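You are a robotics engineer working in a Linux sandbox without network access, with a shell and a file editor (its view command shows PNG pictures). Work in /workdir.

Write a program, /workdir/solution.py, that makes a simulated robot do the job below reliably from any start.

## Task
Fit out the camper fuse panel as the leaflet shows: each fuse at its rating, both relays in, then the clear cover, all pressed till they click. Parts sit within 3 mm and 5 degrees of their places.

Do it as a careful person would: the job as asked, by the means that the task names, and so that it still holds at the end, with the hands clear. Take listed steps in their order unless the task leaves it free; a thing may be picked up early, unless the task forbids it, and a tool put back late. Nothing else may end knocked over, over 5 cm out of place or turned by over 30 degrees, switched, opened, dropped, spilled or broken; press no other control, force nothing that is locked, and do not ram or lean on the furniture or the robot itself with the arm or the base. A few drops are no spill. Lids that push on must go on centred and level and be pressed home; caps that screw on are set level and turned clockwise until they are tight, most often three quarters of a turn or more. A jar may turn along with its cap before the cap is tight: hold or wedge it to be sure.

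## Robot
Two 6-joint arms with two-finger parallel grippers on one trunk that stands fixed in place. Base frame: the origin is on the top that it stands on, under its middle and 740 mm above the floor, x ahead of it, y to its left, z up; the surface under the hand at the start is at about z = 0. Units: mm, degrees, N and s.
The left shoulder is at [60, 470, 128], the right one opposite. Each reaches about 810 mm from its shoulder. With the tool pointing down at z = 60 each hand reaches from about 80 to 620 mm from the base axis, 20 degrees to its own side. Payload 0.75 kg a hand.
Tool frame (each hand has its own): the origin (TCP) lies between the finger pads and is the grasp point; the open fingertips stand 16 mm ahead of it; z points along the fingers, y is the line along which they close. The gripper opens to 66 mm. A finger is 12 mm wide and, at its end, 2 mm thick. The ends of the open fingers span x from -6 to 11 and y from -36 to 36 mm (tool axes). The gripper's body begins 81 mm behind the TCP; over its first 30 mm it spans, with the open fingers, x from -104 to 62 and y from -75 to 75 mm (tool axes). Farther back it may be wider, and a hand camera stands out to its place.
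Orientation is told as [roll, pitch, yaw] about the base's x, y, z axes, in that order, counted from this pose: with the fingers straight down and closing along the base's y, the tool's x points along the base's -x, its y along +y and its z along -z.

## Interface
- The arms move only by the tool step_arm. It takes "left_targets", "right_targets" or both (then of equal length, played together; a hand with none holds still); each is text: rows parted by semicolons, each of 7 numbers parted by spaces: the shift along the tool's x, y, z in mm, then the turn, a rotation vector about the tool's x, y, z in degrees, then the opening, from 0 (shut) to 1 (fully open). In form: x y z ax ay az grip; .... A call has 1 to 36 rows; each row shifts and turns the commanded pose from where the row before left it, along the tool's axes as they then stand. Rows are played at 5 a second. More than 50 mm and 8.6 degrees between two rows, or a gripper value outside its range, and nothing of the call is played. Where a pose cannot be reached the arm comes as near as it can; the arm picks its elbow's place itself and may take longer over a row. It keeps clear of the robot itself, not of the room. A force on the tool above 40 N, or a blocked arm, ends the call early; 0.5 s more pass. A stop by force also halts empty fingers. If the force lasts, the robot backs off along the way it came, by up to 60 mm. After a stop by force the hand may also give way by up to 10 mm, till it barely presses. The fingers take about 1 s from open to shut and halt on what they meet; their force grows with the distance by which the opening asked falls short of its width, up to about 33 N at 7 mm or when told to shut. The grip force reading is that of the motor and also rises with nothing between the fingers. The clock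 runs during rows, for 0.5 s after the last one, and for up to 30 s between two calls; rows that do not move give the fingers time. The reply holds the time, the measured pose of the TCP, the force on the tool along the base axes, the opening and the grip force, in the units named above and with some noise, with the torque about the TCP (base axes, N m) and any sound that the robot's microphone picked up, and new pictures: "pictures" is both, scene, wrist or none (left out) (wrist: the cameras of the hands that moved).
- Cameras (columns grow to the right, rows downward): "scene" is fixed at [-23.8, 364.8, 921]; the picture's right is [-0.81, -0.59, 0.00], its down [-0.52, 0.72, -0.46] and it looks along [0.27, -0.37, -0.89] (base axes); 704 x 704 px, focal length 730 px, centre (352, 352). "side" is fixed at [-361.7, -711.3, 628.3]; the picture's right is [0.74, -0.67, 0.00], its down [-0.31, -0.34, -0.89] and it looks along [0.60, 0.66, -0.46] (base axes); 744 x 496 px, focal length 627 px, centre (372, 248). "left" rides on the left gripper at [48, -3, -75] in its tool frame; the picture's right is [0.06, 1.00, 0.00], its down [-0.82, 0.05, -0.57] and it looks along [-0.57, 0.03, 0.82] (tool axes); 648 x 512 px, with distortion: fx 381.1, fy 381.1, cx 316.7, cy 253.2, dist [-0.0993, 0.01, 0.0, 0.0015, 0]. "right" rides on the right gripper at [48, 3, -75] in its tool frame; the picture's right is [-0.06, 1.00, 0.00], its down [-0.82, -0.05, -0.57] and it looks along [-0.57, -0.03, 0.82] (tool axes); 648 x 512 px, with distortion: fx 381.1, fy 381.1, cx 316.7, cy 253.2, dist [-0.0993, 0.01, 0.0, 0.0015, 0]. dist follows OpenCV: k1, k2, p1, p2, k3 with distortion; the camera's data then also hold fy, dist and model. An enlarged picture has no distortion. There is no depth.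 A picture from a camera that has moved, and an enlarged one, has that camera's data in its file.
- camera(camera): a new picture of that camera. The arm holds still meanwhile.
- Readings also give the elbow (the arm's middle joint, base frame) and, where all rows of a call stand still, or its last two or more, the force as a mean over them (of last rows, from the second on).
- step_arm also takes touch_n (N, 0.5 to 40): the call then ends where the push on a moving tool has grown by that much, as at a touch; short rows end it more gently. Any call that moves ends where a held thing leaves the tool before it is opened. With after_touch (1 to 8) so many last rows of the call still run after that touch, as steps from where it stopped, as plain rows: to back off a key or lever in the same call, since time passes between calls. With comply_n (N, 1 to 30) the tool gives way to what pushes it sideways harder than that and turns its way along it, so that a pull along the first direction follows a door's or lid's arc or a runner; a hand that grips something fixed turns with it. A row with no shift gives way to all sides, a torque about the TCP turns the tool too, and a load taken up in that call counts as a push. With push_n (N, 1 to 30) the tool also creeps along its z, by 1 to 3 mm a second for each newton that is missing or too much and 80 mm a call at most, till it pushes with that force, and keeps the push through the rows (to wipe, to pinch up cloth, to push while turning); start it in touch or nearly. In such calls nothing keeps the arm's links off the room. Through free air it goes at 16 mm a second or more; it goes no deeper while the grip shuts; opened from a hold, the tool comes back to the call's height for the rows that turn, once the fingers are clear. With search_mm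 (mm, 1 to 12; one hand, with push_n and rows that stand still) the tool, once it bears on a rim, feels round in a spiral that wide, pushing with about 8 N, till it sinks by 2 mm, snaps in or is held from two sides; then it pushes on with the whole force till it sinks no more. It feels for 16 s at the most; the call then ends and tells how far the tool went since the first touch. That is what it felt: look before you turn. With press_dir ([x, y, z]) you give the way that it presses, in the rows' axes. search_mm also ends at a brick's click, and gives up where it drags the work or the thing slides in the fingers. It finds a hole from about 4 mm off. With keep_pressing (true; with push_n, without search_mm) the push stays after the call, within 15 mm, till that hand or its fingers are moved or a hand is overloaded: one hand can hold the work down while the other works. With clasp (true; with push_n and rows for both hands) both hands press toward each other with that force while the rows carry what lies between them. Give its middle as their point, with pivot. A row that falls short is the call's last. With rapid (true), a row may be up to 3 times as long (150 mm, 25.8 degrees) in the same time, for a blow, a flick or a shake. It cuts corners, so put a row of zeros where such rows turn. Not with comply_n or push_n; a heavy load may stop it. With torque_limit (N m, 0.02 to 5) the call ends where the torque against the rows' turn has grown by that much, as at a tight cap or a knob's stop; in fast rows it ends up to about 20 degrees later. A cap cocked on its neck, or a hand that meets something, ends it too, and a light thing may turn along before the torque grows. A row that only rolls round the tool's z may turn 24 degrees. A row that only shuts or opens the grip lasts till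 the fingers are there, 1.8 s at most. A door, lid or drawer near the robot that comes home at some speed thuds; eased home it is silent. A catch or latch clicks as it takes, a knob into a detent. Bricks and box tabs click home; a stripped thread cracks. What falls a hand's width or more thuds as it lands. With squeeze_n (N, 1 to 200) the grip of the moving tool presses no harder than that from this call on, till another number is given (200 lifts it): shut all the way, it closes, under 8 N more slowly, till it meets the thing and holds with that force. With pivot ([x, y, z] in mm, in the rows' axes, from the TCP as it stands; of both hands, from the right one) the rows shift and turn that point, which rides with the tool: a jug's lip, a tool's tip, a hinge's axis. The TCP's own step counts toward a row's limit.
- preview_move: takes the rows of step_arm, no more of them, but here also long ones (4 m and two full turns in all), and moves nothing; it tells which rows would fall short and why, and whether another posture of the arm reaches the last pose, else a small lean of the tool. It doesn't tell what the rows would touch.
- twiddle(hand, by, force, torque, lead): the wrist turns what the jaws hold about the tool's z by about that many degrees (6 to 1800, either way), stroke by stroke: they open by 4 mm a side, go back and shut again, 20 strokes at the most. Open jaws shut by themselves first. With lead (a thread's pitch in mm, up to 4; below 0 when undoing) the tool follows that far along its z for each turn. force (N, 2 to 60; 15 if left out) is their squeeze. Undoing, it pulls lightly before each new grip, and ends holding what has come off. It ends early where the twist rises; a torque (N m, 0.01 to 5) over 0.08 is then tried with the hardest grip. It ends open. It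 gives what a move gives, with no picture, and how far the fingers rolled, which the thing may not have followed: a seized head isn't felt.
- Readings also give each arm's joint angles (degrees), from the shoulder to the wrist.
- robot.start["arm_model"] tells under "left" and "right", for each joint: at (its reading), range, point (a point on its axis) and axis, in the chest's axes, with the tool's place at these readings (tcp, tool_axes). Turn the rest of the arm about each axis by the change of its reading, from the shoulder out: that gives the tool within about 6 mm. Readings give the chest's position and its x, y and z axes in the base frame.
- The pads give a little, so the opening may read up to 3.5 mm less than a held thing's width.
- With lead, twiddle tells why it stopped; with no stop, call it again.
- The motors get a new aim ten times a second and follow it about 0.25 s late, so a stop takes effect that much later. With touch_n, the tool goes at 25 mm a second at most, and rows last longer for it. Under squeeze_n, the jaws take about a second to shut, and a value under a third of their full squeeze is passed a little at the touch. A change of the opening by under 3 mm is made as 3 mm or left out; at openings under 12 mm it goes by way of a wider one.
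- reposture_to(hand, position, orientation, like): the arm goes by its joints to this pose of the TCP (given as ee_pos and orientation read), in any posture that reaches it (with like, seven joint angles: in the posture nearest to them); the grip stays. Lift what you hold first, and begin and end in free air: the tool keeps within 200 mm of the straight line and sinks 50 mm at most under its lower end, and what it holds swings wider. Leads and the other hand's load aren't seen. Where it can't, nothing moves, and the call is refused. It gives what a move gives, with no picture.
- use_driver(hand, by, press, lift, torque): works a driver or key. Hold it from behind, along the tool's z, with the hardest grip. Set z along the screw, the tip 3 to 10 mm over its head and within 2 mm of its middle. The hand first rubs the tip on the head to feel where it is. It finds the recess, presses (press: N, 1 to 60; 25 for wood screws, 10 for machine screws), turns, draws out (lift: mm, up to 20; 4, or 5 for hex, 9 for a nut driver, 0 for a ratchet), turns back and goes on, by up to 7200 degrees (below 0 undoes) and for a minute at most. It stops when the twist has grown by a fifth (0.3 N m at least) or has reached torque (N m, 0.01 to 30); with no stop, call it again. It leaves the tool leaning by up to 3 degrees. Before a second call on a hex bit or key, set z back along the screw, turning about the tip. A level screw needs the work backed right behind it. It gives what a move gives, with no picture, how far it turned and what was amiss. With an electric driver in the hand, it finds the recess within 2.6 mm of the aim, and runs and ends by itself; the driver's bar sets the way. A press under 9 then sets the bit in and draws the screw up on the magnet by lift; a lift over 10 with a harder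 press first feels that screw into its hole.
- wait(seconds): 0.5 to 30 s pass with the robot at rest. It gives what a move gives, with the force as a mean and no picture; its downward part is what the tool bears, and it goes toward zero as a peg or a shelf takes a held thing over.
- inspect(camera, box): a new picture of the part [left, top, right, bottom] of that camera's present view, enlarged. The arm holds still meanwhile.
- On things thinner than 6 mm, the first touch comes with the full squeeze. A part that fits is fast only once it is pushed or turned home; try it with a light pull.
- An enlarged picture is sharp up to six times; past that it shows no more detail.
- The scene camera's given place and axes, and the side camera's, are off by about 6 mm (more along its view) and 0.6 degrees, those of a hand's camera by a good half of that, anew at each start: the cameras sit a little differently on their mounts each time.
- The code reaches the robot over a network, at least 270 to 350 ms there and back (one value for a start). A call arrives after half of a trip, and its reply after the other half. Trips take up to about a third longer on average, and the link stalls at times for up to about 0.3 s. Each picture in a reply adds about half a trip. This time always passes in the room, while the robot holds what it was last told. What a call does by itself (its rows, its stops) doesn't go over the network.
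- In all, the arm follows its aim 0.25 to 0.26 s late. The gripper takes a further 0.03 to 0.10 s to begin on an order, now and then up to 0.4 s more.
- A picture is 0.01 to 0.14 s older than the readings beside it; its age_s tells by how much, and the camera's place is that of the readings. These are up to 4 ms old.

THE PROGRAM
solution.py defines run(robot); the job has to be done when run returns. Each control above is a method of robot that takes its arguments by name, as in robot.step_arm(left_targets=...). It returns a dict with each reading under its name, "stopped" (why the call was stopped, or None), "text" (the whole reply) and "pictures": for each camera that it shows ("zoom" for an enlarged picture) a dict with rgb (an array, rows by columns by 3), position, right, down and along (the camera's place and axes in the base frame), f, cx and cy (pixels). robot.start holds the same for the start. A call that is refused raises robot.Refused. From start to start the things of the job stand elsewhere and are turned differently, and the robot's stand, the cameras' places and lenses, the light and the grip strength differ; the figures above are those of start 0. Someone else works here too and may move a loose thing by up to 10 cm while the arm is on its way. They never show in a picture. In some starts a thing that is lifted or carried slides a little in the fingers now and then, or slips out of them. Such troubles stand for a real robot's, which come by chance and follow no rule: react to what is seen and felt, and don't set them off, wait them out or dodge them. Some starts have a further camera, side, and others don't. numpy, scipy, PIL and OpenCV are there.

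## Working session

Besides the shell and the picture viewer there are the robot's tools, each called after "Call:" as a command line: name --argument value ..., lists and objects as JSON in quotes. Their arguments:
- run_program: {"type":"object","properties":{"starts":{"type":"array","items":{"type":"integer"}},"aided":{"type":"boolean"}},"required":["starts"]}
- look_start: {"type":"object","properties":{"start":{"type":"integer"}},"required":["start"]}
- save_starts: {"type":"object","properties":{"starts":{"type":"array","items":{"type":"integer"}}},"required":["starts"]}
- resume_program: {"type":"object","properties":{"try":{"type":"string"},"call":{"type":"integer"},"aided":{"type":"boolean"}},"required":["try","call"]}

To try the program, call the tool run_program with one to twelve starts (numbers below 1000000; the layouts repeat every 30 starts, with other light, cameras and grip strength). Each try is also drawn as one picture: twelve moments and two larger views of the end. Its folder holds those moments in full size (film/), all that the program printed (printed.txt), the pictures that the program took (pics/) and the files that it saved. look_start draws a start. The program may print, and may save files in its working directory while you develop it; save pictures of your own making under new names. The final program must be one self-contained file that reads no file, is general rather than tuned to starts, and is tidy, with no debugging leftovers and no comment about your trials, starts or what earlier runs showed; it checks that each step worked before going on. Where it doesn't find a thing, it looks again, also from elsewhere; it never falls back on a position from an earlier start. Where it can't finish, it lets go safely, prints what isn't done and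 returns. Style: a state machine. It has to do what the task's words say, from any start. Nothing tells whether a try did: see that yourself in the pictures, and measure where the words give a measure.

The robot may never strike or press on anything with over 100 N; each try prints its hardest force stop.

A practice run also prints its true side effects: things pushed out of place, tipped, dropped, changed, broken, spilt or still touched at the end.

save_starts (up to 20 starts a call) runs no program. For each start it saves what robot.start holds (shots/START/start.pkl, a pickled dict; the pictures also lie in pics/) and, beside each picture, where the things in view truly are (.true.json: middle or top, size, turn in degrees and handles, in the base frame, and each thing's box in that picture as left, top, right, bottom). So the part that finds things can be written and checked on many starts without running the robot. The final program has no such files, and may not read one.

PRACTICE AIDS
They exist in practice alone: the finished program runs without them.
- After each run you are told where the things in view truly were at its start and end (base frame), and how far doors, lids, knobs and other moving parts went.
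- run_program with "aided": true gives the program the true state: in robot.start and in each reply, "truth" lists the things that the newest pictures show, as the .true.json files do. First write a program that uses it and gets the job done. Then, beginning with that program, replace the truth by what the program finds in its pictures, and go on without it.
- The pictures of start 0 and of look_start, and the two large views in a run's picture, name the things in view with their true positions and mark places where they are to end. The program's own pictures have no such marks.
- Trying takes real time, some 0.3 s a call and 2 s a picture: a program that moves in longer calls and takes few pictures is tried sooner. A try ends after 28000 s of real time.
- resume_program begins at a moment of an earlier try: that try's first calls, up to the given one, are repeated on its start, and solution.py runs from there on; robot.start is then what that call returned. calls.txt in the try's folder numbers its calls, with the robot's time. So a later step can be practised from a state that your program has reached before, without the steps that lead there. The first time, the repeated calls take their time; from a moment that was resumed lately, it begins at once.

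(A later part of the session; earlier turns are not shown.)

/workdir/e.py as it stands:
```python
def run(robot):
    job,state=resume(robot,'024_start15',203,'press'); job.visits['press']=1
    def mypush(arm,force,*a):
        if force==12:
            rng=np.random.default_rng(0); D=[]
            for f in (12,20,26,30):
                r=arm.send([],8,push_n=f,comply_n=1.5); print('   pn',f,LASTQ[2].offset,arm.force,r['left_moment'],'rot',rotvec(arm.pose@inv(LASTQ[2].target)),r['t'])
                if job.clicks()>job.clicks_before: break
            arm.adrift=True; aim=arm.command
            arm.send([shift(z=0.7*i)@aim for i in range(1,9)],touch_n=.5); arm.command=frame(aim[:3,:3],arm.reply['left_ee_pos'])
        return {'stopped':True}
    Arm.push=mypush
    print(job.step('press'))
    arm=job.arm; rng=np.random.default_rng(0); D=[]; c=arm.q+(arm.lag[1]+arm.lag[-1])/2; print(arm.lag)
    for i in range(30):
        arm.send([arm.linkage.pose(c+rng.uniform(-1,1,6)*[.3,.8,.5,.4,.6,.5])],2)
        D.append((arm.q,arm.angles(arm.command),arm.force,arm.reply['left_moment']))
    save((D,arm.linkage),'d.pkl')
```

```bash
cd /workdir; ls; wc -l src/*.py dev.py e.py; cat src/i_arm.py
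```

```text
base.py
dev.py
dev_old.py
e.py
ed.py
lib.py
m1.py
m2.py
m3.py
m4.py
m5.py
mk.sh
pics
runs
shots
show.py
sm.py
solution.py
src
src_bak1
start0
t1.py
t10.py
t11.py
t12.py
t13.py
t14.py
t15.py
t16.py
t17.py
t18.py
t19.py
t2.py
t20.py
t21.py
t22.py
t23.py
t24.py
t25.py
t26.py
t27.py
t28.py
t29.py
t3.py
t4.py
t4b.py
t5.py
t6.py
t7.py
t8.py
t9.py
v
    68 src/a_geom.py
   148 src/b_view.py
   103 src/c_panel.py
   212 src/d_shape.py
    61 src/e_colour.py
    40 src/f_parts.py
   213 src/g_find.py
    78 src/h_kin.py
   251 src/i_arm.py
    38 src/j_room.py
   122 src/k_bench.py
   168 src/l_plan.py
   122 src/m_moves.py
   363 src/n_job.py
   115 dev.py
    18 e.py
  2120 total

# ---------------------------------------------------------------------------
# An arm: what its readings are off by, and moves that allow for its friction
# ---------------------------------------------------------------------------
FULL_OPENING = 66.0
PAD = np.array([4.9, 0.0, 8.0])
FINGERTIP = np.array([4.9, 0.0, 16.0])
# Edges of the finger on the +y side, from its inner face: tip, inner back, outer front.
FINGER_EDGES = np.array([[(11.3, 0.1, 16.2), (-1.6, 0.0, 16.0)],
                         [(-1.6, 0.0, 16.0), (-16.6, 4.2, -24.8)],
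                         [(9.4, 4.7, 10.0), (15.4, 17.75, -20.0)]])
KNUCKLE = np.array([(21, 8, -52), (21, 120, -52), (-35, 9, -75), (-35, 120, -75)])
OFFSET_SIGMA = np.array([2.0, 0.4, 0.4, 4.0, 3.0, 3.0])
MOUNT_SIGMA = np.array([0.3, 0.3, 0.3, 3.0, 3.0, 4.0])
FINGER_MOUNT_SIGMA = np.array([0.3, 0.3, 0.3, 0.4, 0.3, 0.6])
STAND_SIGMA = np.array([0.15, 0.15, 0.15, 1.0, 1.0, 1.0])
JOINT_FRICTION = np.array([0.12, 0.8, 0.42, 0.05, 0.2, 0.15])
STIFFNESS = np.array([2.0, 4.6, 4.0, 1.3, 1.0, 0.3])  # N m per degree


class Halted(Exception):
    """A move through what should have been free air was stopped."""


class Arm:
    def __init__(self, robot, side):
        self.robot, self.side = robot, side
        start = robot.start
        self.linkage = Linkage(start["arm_model"][side], start["chest position"])
        self.reply = start
        self.command = read_pose(start, side)
        self.opening = FULL_OPENING
        self.optics = View(start["pictures"][side])
        self.lens = inv(self.command) @ self.optics.told
        self.offsets = np.zeros(6)
        self.mount, self.mount_prior = np.zeros(6), (np.zeros(6), MOUNT_SIGMA)
        self.stand = np.zeros(6)
        self.lag = {1: JOINT_FRICTION.copy(), -1: -JOINT_FRICTION}
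        self.sightings = []
        self.clicks = 0
        self.adrift = False
        self.bench_colour = WOOD

    # --- where it is -------------------------------------------------------
    def angles(self, pose):
        return self.linkage.joints(pose, strict=False)

    def true_pose(self, q):
        return untwist(self.stand) @ self.linkage.pose(q + self.offsets)

    def joints_for(self, pose, **limits):
        """The readings at which the tool truly has this pose; None if out of reach."""
        q = self.linkage.joints(inv(untwist(self.stand)) @ pose, **limits)
        return None if q is None else q - self.offsets

    @property
    def q(self):
        return self.angles(read_pose(self.reply, self.side))

    @property
    def pose(self):
        return self.true_pose(self.q)

    @property
    def width(self):
        return self.reply[self.side + "_grip_width"]

    @property
    def force(self):
        return np.array(self.reply[self.side + "_force"])

    @property
    def camera(self):
        return untwist(self.mount) @ self.lens

    def place_view(self, view):
        """Gives a picture of this hand its camera's true pose, and marks the fingers in it."""
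        view.arm, view.q = self, self.angles(view.told @ inv(self.lens))
        view.tool = self.true_pose(view.q)
        view.pose, view.bench = view.tool @ self.camera, self.bench_colour
        view.hidden[:] = 0
        for side in (-1, 1):
            finger = view.tool @ np.diag([1.0, side, 1.0, 1.0]) @ shift(y=view.width / 2)
            margin = view.focal[0] * 0.012
            view.hide(finger, np.vstack([FINGER_EDGES.reshape(-1, 3), (21.8, 31.7, -52)]), margin)
            view.hide(finger, np.vstack([FINGER_EDGES[1], KNUCKLE]) + [0, 1, 0], margin)
        return view

    def look(self, point=None, radius=0.0):
        """A picture of the hand's camera: all of it, or enlarged round a point in the room."""
        if point is None:
            picture = self.robot.camera(camera=self.side)["pictures"][self.side]
        else:
            point, size = apply(inv(self.pose @ self.camera), point), self.optics.size
            half = np.clip(radius * self.optics.focal[0] / max(point[2], 30), 50, size.min() / 2)
            middle = np.clip(self.optics.project(point), half, size - half)
            box = [int(edge) for edge in (*(middle - half), *(middle + half))]
            picture = self.robot.inspect(camera=self.side, box=box)["pictures"]["zoom"]
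        view = View(picture)
        view.width = self.width
        return self.place_view(view)

    def find_fingers(self, views):
        """Learns how the camera sits on its mount from the open fingers' outline."""
        image = np.max([np.log(view.grey + 20) for view in views], axis=0)
        points, directions, middles = [], [], []
        for side in (-1, 1):
            edges = (FINGER_EDGES + [0, views[0].width / 2, 0]) * [1, side, 1]
            for (a, b), count in zip(edges, (6, 10, 10)):
                points += list(a + np.outer(np.linspace(0.15, 0.85, count), b - a))
                directions += [(b - a) / norm(b - a)] * count
                middles += [edges.mean((0, 1))] * count
        points, directions, middles = map(np.array, (points, directions, middles))
        view = copy.copy(views[0])
        view.pose, view.hidden = np.eye(4), np.zeros_like(view.hidden)
        pose = np.eye(4)
        for reach in (40, 25, 12, 6, 4):
            pixels, normals, values, shown = cross_profiles(view, image, inv(self.lens) @ pose,
                                                            points, directions, reach, middles)
            offsets, good = best_steps(values[:, 2:] - values[:, :-2], shown, 0.25)
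            view.pose = self.lens
            pose, error, _ = solve_pose(view, pose, points[good],
                                        (pixels + offsets[:, None] * normals)[good], normals[good],
                                        np.eye(4), MOUNT_SIGMA, reach * 0.15)
            view.pose = np.eye(4)
        if (abs(error) < 0.7).sum() > 0.7 * len(points):
            self.mount = twist(inv(pose))
            self.mount_prior = (self.mount.copy(), FINGER_MOUNT_SIGMA)

    # --- moving ------------------------------------------------------------
    def send(self, poses, hold=0, **options):
        """Plays a path of commanded poses, then `hold` still rows."""
        grip = float(np.clip(self.opening / FULL_OPENING, 0, 1))
        steps = []
        for pose in poses:
            step = twist(inv(self.command) @ pose)
            parts = int(max(norm(step[:3]) / 8.0, norm(step[3:]) / 45.0)) + 1
            path = [self.command @ untwist(step * i / parts) for i in range(parts + 1)]
            steps += [twist(inv(a) @ b) for a, b in zip(path, path[1:])]
            self.command = pose
        steps += [np.zeros(6)] * hold
        for first in range(0, len(steps), 36):
            rows = ";".join(" ".join(f"{value:.3f}" for value in (*step[3:], *step[:3], grip))
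                            for step in steps[first:first + 36])
            self.reply = self.robot.step_arm(**{self.side + "_targets": rows}, **options)
            sounds = " ".join(line for line in self.reply["text"].splitlines() if "heard:" in line)
            self.clicks += sounds.count("snap") + sounds.count("click") - sounds.count("pop")
            if self.reply["stopped"]:
                self.command = read_pose(self.reply, self.side)
                break
        return self.reply

    def follow(self, path, hold=1, learn=True):
        """Goes through joint readings, leading each joint by what it has been seen to lag."""
        begin = self.q
        lead = self.angles(self.command) - begin
        poses, turning_point, heading = [], begin.copy(), np.zeros(6)
        for q in path:
            moved = abs(q - turning_point) > 0.04
            heading[moved] = np.sign(q - turning_point)[moved]
            turning_point[moved] = q[moved]
            wanted = np.where(heading > 0, self.lag[1], np.where(heading < 0, self.lag[-1], lead))
            poses.append(self.linkage.pose(q + wanted))
        if not self.send(poses, hold)["stopped"] and learn:
            lag = self.angles(self.command) - self.q
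            for sense in (1, -1):
                slid = (heading == sense) & (abs(self.q - begin) > 0.15)
                stuck = (heading == sense) & ~slid & (sense * (lag - self.lag[sense]) > 0)
                change = np.where(slid, 0.6, 1.0 * stuck) * (lag - self.lag[sense])
                self.lag[sense] += np.clip(change, -0.7, 0.7)
        return self.reply

    def line(self, target, step=12.0):
        """Joint readings along the straight way to a true pose."""
        here = self.pose
        way = twist(inv(here) @ target)
        count = int(max(norm(way[3:]) / step, norm(way[:3]) / 5.0)) + 1
        return [self.joints_for(between(here, target, i / count), strict=False)
                for i in range(1, count + 1)]

    def move(self, target, step=12.0, learn=True):
        return self.follow(self.line(target, step), learn=learn)

    def settle(self, target, within=0.8):
        for _ in range(3):
            if norm(self.pose[:3, 3] - target[:3, 3]) > within:
                self.move(target, 3)
        return norm(self.pose[:3, 3] - target[:3, 3])

    def push(self, force, point=PAD, aside=(0, 0, 0)):
        """Shifts the command till the motors do nothing but push down at a point of the tool."""
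        tool, places, axes = self.linkage.chain(self.q)
        present = (np.cross(axes, tool[:3, 3] - places) @ self.force / 1000
                   + axes @ self.reply[self.side + "_moment"])
        wanted = np.cross(axes, apply(tool, point) - places) @ (force * UP - aside) / 1000
        turns = (present - wanted) / STIFFNESS
        return self.send([self.linkage.pose(self.angles(self.command) + turns)], 2)

    def seek(self, reach, force):
        """Feels round in a spiral for a socket under the tool, and pushes into it."""
        down = [float(value) for value in self.command[:3, :3].T @ -UP]
        if not self.send([], 3, push_n=force, search_mm=reach, press_dir=down)["stopped"]:
            # The search has shifted the robot's aim by an unknown way; a touch stop draws it in.
            aim = self.command
            self.send([shift(z=0.7 * i) @ aim for i in range(1, 9)], touch_n=0.5)
            self.command = frame(aim[:3, :3], self.reply[self.side + "_ee_pos"])
            self.adrift = True

    def anchor(self):
        """Sets the robot's aim to the one kept here, if they may differ. For free air only."""
        if self.adrift:
            self.adrift = False
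            angles = Rotation.from_matrix(self.command[:3, :3] @ TOOL_DOWN).as_euler("xyz", degrees=True)
            self.reply = self.robot.reposture_to(
                hand=self.side, position=self.command[:3, 3].tolist(), orientation=angles.tolist(),
                like=list(self.reply[self.side + "_joint angles"]))

    def grip(self, opening, hold=2, **options):
        self.opening = opening
        return self.send([], hold, **options)


def calibrate(arms, panel):
    """Fits the arms' joint offsets and camera mounts, and the panel's pose, to all sightings."""
    arms = [arm for arm in arms if arm.sightings]

    def misfit(x):
        pose = flat(*x[:3])
        terms = []
        for arm, own in zip(arms, x[3:].reshape(-1, 3, 6)):
            offsets, mount, stand = own
            camera, base = untwist(mount) @ arm.lens, inv(pose) @ untwist(stand)
            terms += [offsets / OFFSET_SIGMA, (mount - arm.mount_prior[0]) / arm.mount_prior[1],
                      stand / STAND_SIGMA]
            terms += [weight @ twist(inv(base @ arm.linkage.pose(q + offsets) @ camera @ seen))
                      for q, seen, weight in arm.sightings]
        return np.concatenate(terms)

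    first = np.concatenate([[panel[0, 3], panel[1, 3], yaw_of(panel)]]
                           + [np.r_[arm.offsets, arm.mount, arm.stand] for arm in arms])
    x = least_squares(misfit, first, loss="soft_l1", f_scale=2.0, max_nfev=15, ftol=1e-4).x
    for arm, own in zip(arms, x[3:].reshape(-1, 3, 6)):
        arm.offsets, arm.mount, arm.stand = own.copy()
    return flat(*x[:3])


def sighting(view, pose, firmness):
    """What one picture tells of the panel: joint readings, pose in the camera, weight."""
    spread = 4 * inv(firmness) + np.diag([0.06, 0.1, 0.05, 0.25, 0.25, 0.25]) ** 2
    return view.q, inv(view.pose) @ pose, np.linalg.cholesky(inv(spread)).T
```

```bash
cd /workdir; cat src/n_job.py
```

```text
# ---------------------------------------------------------------------------
# The job, as a state machine: each state is a method that names the next one
# ---------------------------------------------------------------------------
# Overview poses: x, the distance out to the arm's side, and tilt.
SURVEY_POSES = {"left": [(325, 170, 12), (240, 170, 0), (200, 170, -20)],
                "right": [(325, 420, 12), (240, 420, 0), (200, 420, -20),
                          (200, 130, -20), (240, 130, 0), (325, 130, 12)]}
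# Views of the panel, as for the left arm: yaw, tilt, where along the panel, distance.
PANEL_VIEWS = [(0, 20, 20, 230), (60, -15, 60, 220), (-70, 25, 30, 200), (-90, 0, 50, 230)]
AIMS = [(0, 0), (0, 0), (0, 2), (0, -2), (2, 0), (-2, 0)]
PRESSES = [(12, 0), (18, 0), (23, 0), (27, 3), (30, -3), (33, 3), (35, -3), (36, 0), (36, 0)]
MOST_VISITS = {"survey": 5, "calibrate": 3, "locate": 14, "plan": 14, "insert": 7, "press": 9}


class Dropped(Exception):
    """The part is no longer in the hand."""


class Job:
    def __init__(self, robot):
        self.robot = robot
        self.arms = [Arm(robot, side) for side in ("left", "right")]
        self.bench = Bench(self.arms)
        self.arm = None
        self.part = self.bench.parts[0]
        self.plan_made = self.grip = self.panel_here = None
        self.views = []
        self.calibrated = self.stale = False
        self.clicks_before = 0
        self.visits = collections.Counter()

    def run(self, state="start"):
        while state != "done":
            self.visits[state] += 1
            if self.visits[state] > MOST_VISITS.get(state, 20) and state != "finish":
                state = "finish"
            state = self.step(state)
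        for part in self.bench.parts:
            if not part.fitted:
                print("Not done:", part.name)

    def step(self, state):
        try:
            return getattr(self, state)()
        except (Halted, Dropped, self.robot.Refused):
            return "done" if state == "finish" else "recover"

    # --- shared moves ------------------------------------------------------
    def go(self, target):
        """Moves the working arm, and makes sure that what it carries is still there."""
        held = self.part if self.grip else None
        load = apply(self.grip.hold, held.shape.hull) if held else None
        travel(self.arm, target, self.bench.blocks(without=held), load)
        self.check_grip()

    def slide(self, target, step=8.0):
        if self.arm.move(target, step)["stopped"]:
            raise Halted
        self.check_grip()

    def withdraw(self, target):
        """Goes from a touch back into free air."""
        if self.arm.move(target, 6, learn=False)["stopped"]:
            raise Halted
        self.arm.anchor()
        self.check_grip()

    def check_grip(self):
        if self.grip and self.arm.width < self.grip.width - 6:
            raise Dropped

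    def park(self):
        self.go(tool_pose((300, self.arm.linkage.shoulder[1], 280), 0))

    def use(self, arm):
        if self.arm not in (None, arm):
            self.park()
        self.arm = arm

    def go_to_view(self, point, distance, yaws=range(0, 360, 30)):
        """Brings a hand's camera to look at a point; tells whether one could."""
        def poses(arm):
            return [aimed(arm, point, distance + more, yaw, tilt)
                    for yaw in yaws for tilt in (0, 15, -15, 30) for more in (0, -25)]
        found = nearest_pose(self.arms, self.arm, poses, self.bench.blocks(), 66, 12)
        if found:
            self.use(found[0])
            self.arm.opening = FULL_OPENING
            self.go(found[1])
        return found is not None

    def sight_panel(self, view, guesses):
        """Notes how this hand's camera sees the panel; gives the pose seen, or None."""
        tracks = [track_panel(view, guess, 18, (8, 8, 8, 30, 30, 30)) for guess in guesses]
        tracks = [track for track in tracks if track and len(track[1]) >= 6]
        if not tracks:
            return None
        pose, _, firmness = max(tracks, key=lambda track: len(track[1]))
        view.arm.sightings.append(sighting(view, pose, firmness))
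        return pose

    def look_at(self, pose):
        """A close picture of the part, which is believed to have this pose."""
        shape = self.part.shape
        return self.arm.look() if shape is COVER else self.arm.look(shape.centre(pose), 35)

    def measure_hold(self):
        """Sees how the part sits between the fingers."""
        arm, part = self.arm, self.part
        view = self.look_at(arm.pose @ self.grip.hold)
        hold = find_held(view, part.colour, part.shape, self.grip.hold)
        if hold is not None:
            self.grip = Grip(hold, self.grip.width, spare=9)
        return hold is not None

    def can_place(self, pose):
        planner = Planner(self.bench, self.arms, self.arm, self.part)
        return planner.strain(self.arm, self.grip, shift(z=4) @ pose, -SLACK) < np.inf

    def clicks(self):
        return sum(arm.clicks for arm in self.arms)

    def let_go(self):
        arm = self.arm
        arm.push(2)
        self.part.pose = arm.pose @ self.grip.hold
        opening, self.grip = self.grip.opening, None
        arm.grip(opening, 3)
        self.withdraw(arm.pose @ shift(z=-STAND_OFF))

    # --- states ------------------------------------------------------------
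    def start(self):
        for self.arm in reversed(self.arms):
            self.slide(shift(x=-25, z=max(0, 270 - self.arm.pose[2, 3])) @ self.arm.pose, 25)
            if self.arm is not self.arms[0]:
                self.park()
        return "survey"

    def survey(self):
        """Takes pictures that together show the whole bench."""
        self.views = []
        for arm in sorted(self.arms, key=lambda arm: arm is not self.arm):
            self.use(arm)
            arm.opening = FULL_OPENING
            outward = np.sign(arm.linkage.shoulder[1])
            sway = 25 * (self.visits["survey"] % 3 - 1)
            for x, y, tilt in SURVEY_POSES[arm.side]:
                self.go(tool_pose((x, outward * y + sway, 315), 0, tilt))
                self.views.append(arm.look())
        return "read" if self.calibrated else "calibrate"

    def calibrate(self):
        """Finds the panel, and learns from views of it what each arm's readings are off by."""
        bench = self.bench
        for arm in self.arms:
            own = [view for view in self.views if view.arm is arm]
            arm.bench_colour, arm.sightings = bench_colour(own), []
            arm.find_fingers(own)
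        for view in self.views:
            view.arm.place_view(view)
        seen = None
        for view in reversed(self.views):
            if seen is None:
                seen = self.sight_panel(view, panel_guesses(view))
        if seen is None:
            return "survey"
        bench.panel = calibrate(self.arms, flat(*seen[:2, 3], yaw_of(seen)))
        bench.find_leaflet([view.arm.place_view(view) for view in self.views])
        for arm in sorted(self.arms, key=lambda arm: arm is not self.arm):
            self.use(arm)
            outward = np.sign(arm.linkage.shoulder[1])
            for yaw, tilt, along, distance in PANEL_VIEWS:
                poses = [aimed(arm, apply(bench.panel, (0, outward * (along + more), DECK_Z)),
                               distance, outward * yaw, tilt) for more in (0, 40, 80, 120)]
                poses = [pose for pose in poses if awkwardness(arm, pose) < np.inf
                         and bench.blocks().room_for(pose, hand_points(66)) > 25]
                if not poses:
                    continue
                self.go(poses[0])
                self.views.append(arm.look())
                steps = (0, -22, 22) if len(arm.sightings) < 3 else (0,)
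                if self.sight_panel(self.views[-1], [bench.panel @ shift(x, y) for x in steps
                                                     for y in steps]) is not None:
                    bench.panel = calibrate(self.arms, bench.panel)
        for arm in self.arms:
            arm.sightings = []
        for view in self.views:
            self.sight_panel(view.arm.place_view(view), [bench.panel])
        bench.panel = calibrate(self.arms, bench.panel)
        self.calibrated = all(len(arm.sightings) >= 2 for arm in self.arms)
        return "read" if self.calibrated else "survey"

    def read(self):
        self.bench.read([view.arm.place_view(view) for view in self.views])
        self.views, self.stale = [], False
        return "locate"

    def locate(self):
        """Looks closely at the part that is next."""
        part, shape = self.part, self.part.shape
        if part.pose is None:
            return "survey"
        centre, quality = shape.centre(part.pose), 0.0
        if shape is COVER:
            if self.go_to_view(centre, 290, [yaw_of(part.pose) + turn for turn in
                                             (0, 180, 25, -25, 155, 205)]):
                pose, quality = find_cover(self.arm.look(), level(shape, part.pose), 35)
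        elif self.go_to_view(centre, 170):
            view = self.bench.hide_fitted(self.arm.look(centre, 48))
            pose, quality = find_part(view, part.colour, shape, centre, 28, self.bench.support)
        if quality > (0.55 if self.visits["survey"] < 2 else 0.45):
            part.pose, part.rough = pose, False
            in_socket = self.bench.in_socket(part, pose) and self.visits["press"] % 6 != 3
            return "press" if in_socket else "plan"
        if self.stale or not part.other_places:
            return "survey"
        part.pose, part.rough = shape.placed(np.eye(4), part.other_places.pop(0)), True
        return "locate"

    def plan(self):
        self.plan_made = Planner(self.bench, self.arms, self.arm, self.part).plan()
        return "pick" if self.plan_made else "survey" if self.visits["survey"] < 2 else "finish"

    def pick(self):
        part, shape, grip = self.part, self.part.shape, self.plan_made.grip
        self.use(self.plan_made.arm)
        arm = self.arm
        arm.opening, self.stale = grip.opening, True
        self.go(grip.tool(part.pose) @ shift(z=-STAND_OFF))
        pose = find_again(self.look_at(part.pose), part.colour, shape, part.pose)
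        if pose is None:
            return "locate"
        change, part.pose = twist(inv(part.pose) @ pose), pose
        if norm(change[:3]) > 8 or norm(change[3:]) > 12:
            return "locate"
        tool = grip.tool(pose)
        self.slide(tool @ shift(z=-22))
        self.slide(tool, 4)
        if arm.settle(tool) < 4:
            hold = inv(arm.pose) @ pose
            arm.grip(0, 6, squeeze_n=14 if shape is COVER else 200)
            if abs(arm.width - grip.width + 1) < 4:
                self.grip = Grip(centred(shape, hold), grip.width, spare=9)
                if self.measure_hold():
                    self.withdraw(shift(z=STAND_OFF) @ arm.pose)
                    return "carry"
        self.grip = None
        arm.grip(grip.opening, 3)
        self.slide(arm.pose @ shift(z=-STAND_OFF))
        return "locate"

    def carry(self):
        """Brings the part over its place, and sees whether it has slid on the way."""
        plan = self.plan_made
        self.measure_hold()
        self.go(shift(z=30) @ self.grip.tool(plan.target))
        self.measure_hold()
        if not self.can_place(plan.target):
            return "put_aside"
        return "insert" if plan.final else "set_down"

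    def put_aside(self):
        """Plans to set the part down wherever the present grip allows."""
        self.part.pose = self.arm.pose @ self.grip.hold
        planner = Planner(self.bench, self.arms, self.arm, self.part)
        self.plan_made = planner.by_station([(0.0, self.arm, self.grip)], Plan())
        if self.plan_made is None:
            return "insert"
        self.go(shift(z=30) @ self.grip.tool(self.plan_made.target))
        self.measure_hold()
        return "set_down"

    def set_down(self):
        part, rest = self.part, self.plan_made.target
        foot = apply(inv(rest), part.shape.centre(rest) * [1, 1, 0])
        descent = Descent(self.arm, self.grip.tool(rest), apply(self.grip.hold, foot))
        descent.touch()
        self.arm.push(7)
        self.let_go()
        part.pose, part.other_places = rest, []
        return "locate"

    def insert(self):
        """Feels the part into its socket, far enough for it to stand by itself."""
        arm, part, shape = self.arm, self.part, self.part.shape
        view = arm.look().without(arm.pose @ self.grip.hold, shape.all_points)
        track = track_panel(view, self.bench.panel, 5, (1, 1, 1, 3, 3, 3))
        seat = self.bench.seat_for(part, arm.pose @ self.grip.hold, track and track[0])
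        self.clicks_before = self.clicks()
        for aim in AIMS:
            entry = shift(*aim, shape.travel) @ seat
            tip = apply(self.grip.hold, (0, 0, -shape.pin_length))
            descent = Descent(arm, self.grip.tool(entry), tip)
            descent.touch(1.5)
            arm.seek(3, 10)
            self.check_grip()
            self.measure_hold()
            error = twist(inv(seat) @ arm.pose @ self.grip.hold)
            print("     SEEK", error, "tip", apply(arm.pose @ self.grip.hold, (0, 0, -shape.pin_length)) - seat[:3, 3])
            if self.bench.in_socket(part, arm.pose @ self.grip.hold):
                self.let_go()
                return "press"
            self.withdraw(shift(z=24) @ descent.target)
            if not self.can_place(seat):
                break
        return "put_aside"

    def press(self):
        """Presses the part home with the tips of the shut fingers."""
        part, shape = self.part, self.part.shape
        seat = self.bench.panel @ part.seat
        along = (0, 70, -70)[(self.visits["press"] - 1) % 3] if shape is COVER else 0
        poses = [tool_pose(apply(seat, (0, along, shape.high[2] + 30)), yaw_of(seat) + yaw, tilt)
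                 @ shift(*-FINGERTIP) for yaw in (90, -90) for tilt in (0, 10, -10, 20, -20)]
        found = nearest_pose(self.arms, self.arm, lambda arm: poses, self.bench.blocks(without=part), 0, 0)
        if found is None:
            return "finish"
        arm, above = found
        self.use(arm)
        arm.opening = 0
        self.go(above)
        arm.grip(0, 2)
        proud = np.clip(part.pose[2, 3] - seat[2, 3], 1, shape.travel)
        descent = Descent(arm, shift(z=proud - 30) @ above, FINGERTIP)
        descent.touch()
        for force, sway in PRESSES:
            clicked = self.clicks() > self.clicks_before
            if arm.push(22 if clicked else force, FINGERTIP, seat[:3, 1] * sway * (not clicked))["stopped"] or clicked:
                break
        height, clicked = descent.height + proud, self.clicks() > self.clicks_before
        print("     PRESS height", height, "clicks", self.clicks() - self.clicks_before)
        arm.push(0)
        self.withdraw(above)
        if abs(height) < (2 if clicked else 0.8):
            part.pose, part.fitted = seat, True
            return "next_part"
        part.pose = shift(z=height) @ seat
        return "press" if self.visits["press"] % 3 else "locate"

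    def next_part(self):
        self.visits.clear()
        self.part = next((part for part in self.bench.parts if not part.fitted), None)
        return "locate" if self.part else "finish"

    def recover(self):
        """After a stop or a drop: up and away, then on from what is seen."""
        arm = self.arm
        if self.grip and arm.width < self.grip.width - 6:
            self.grip = None
        arm.move(shift(z=45) @ arm.pose)
        return "carry" if self.grip else "survey"

    def finish(self):
        if self.grip and self.put_aside() == "set_down":
            self.set_down()
        self.arm.opening = FULL_OPENING
        self.park()
        return "done"


def run(robot):
    Job(robot).run()
```

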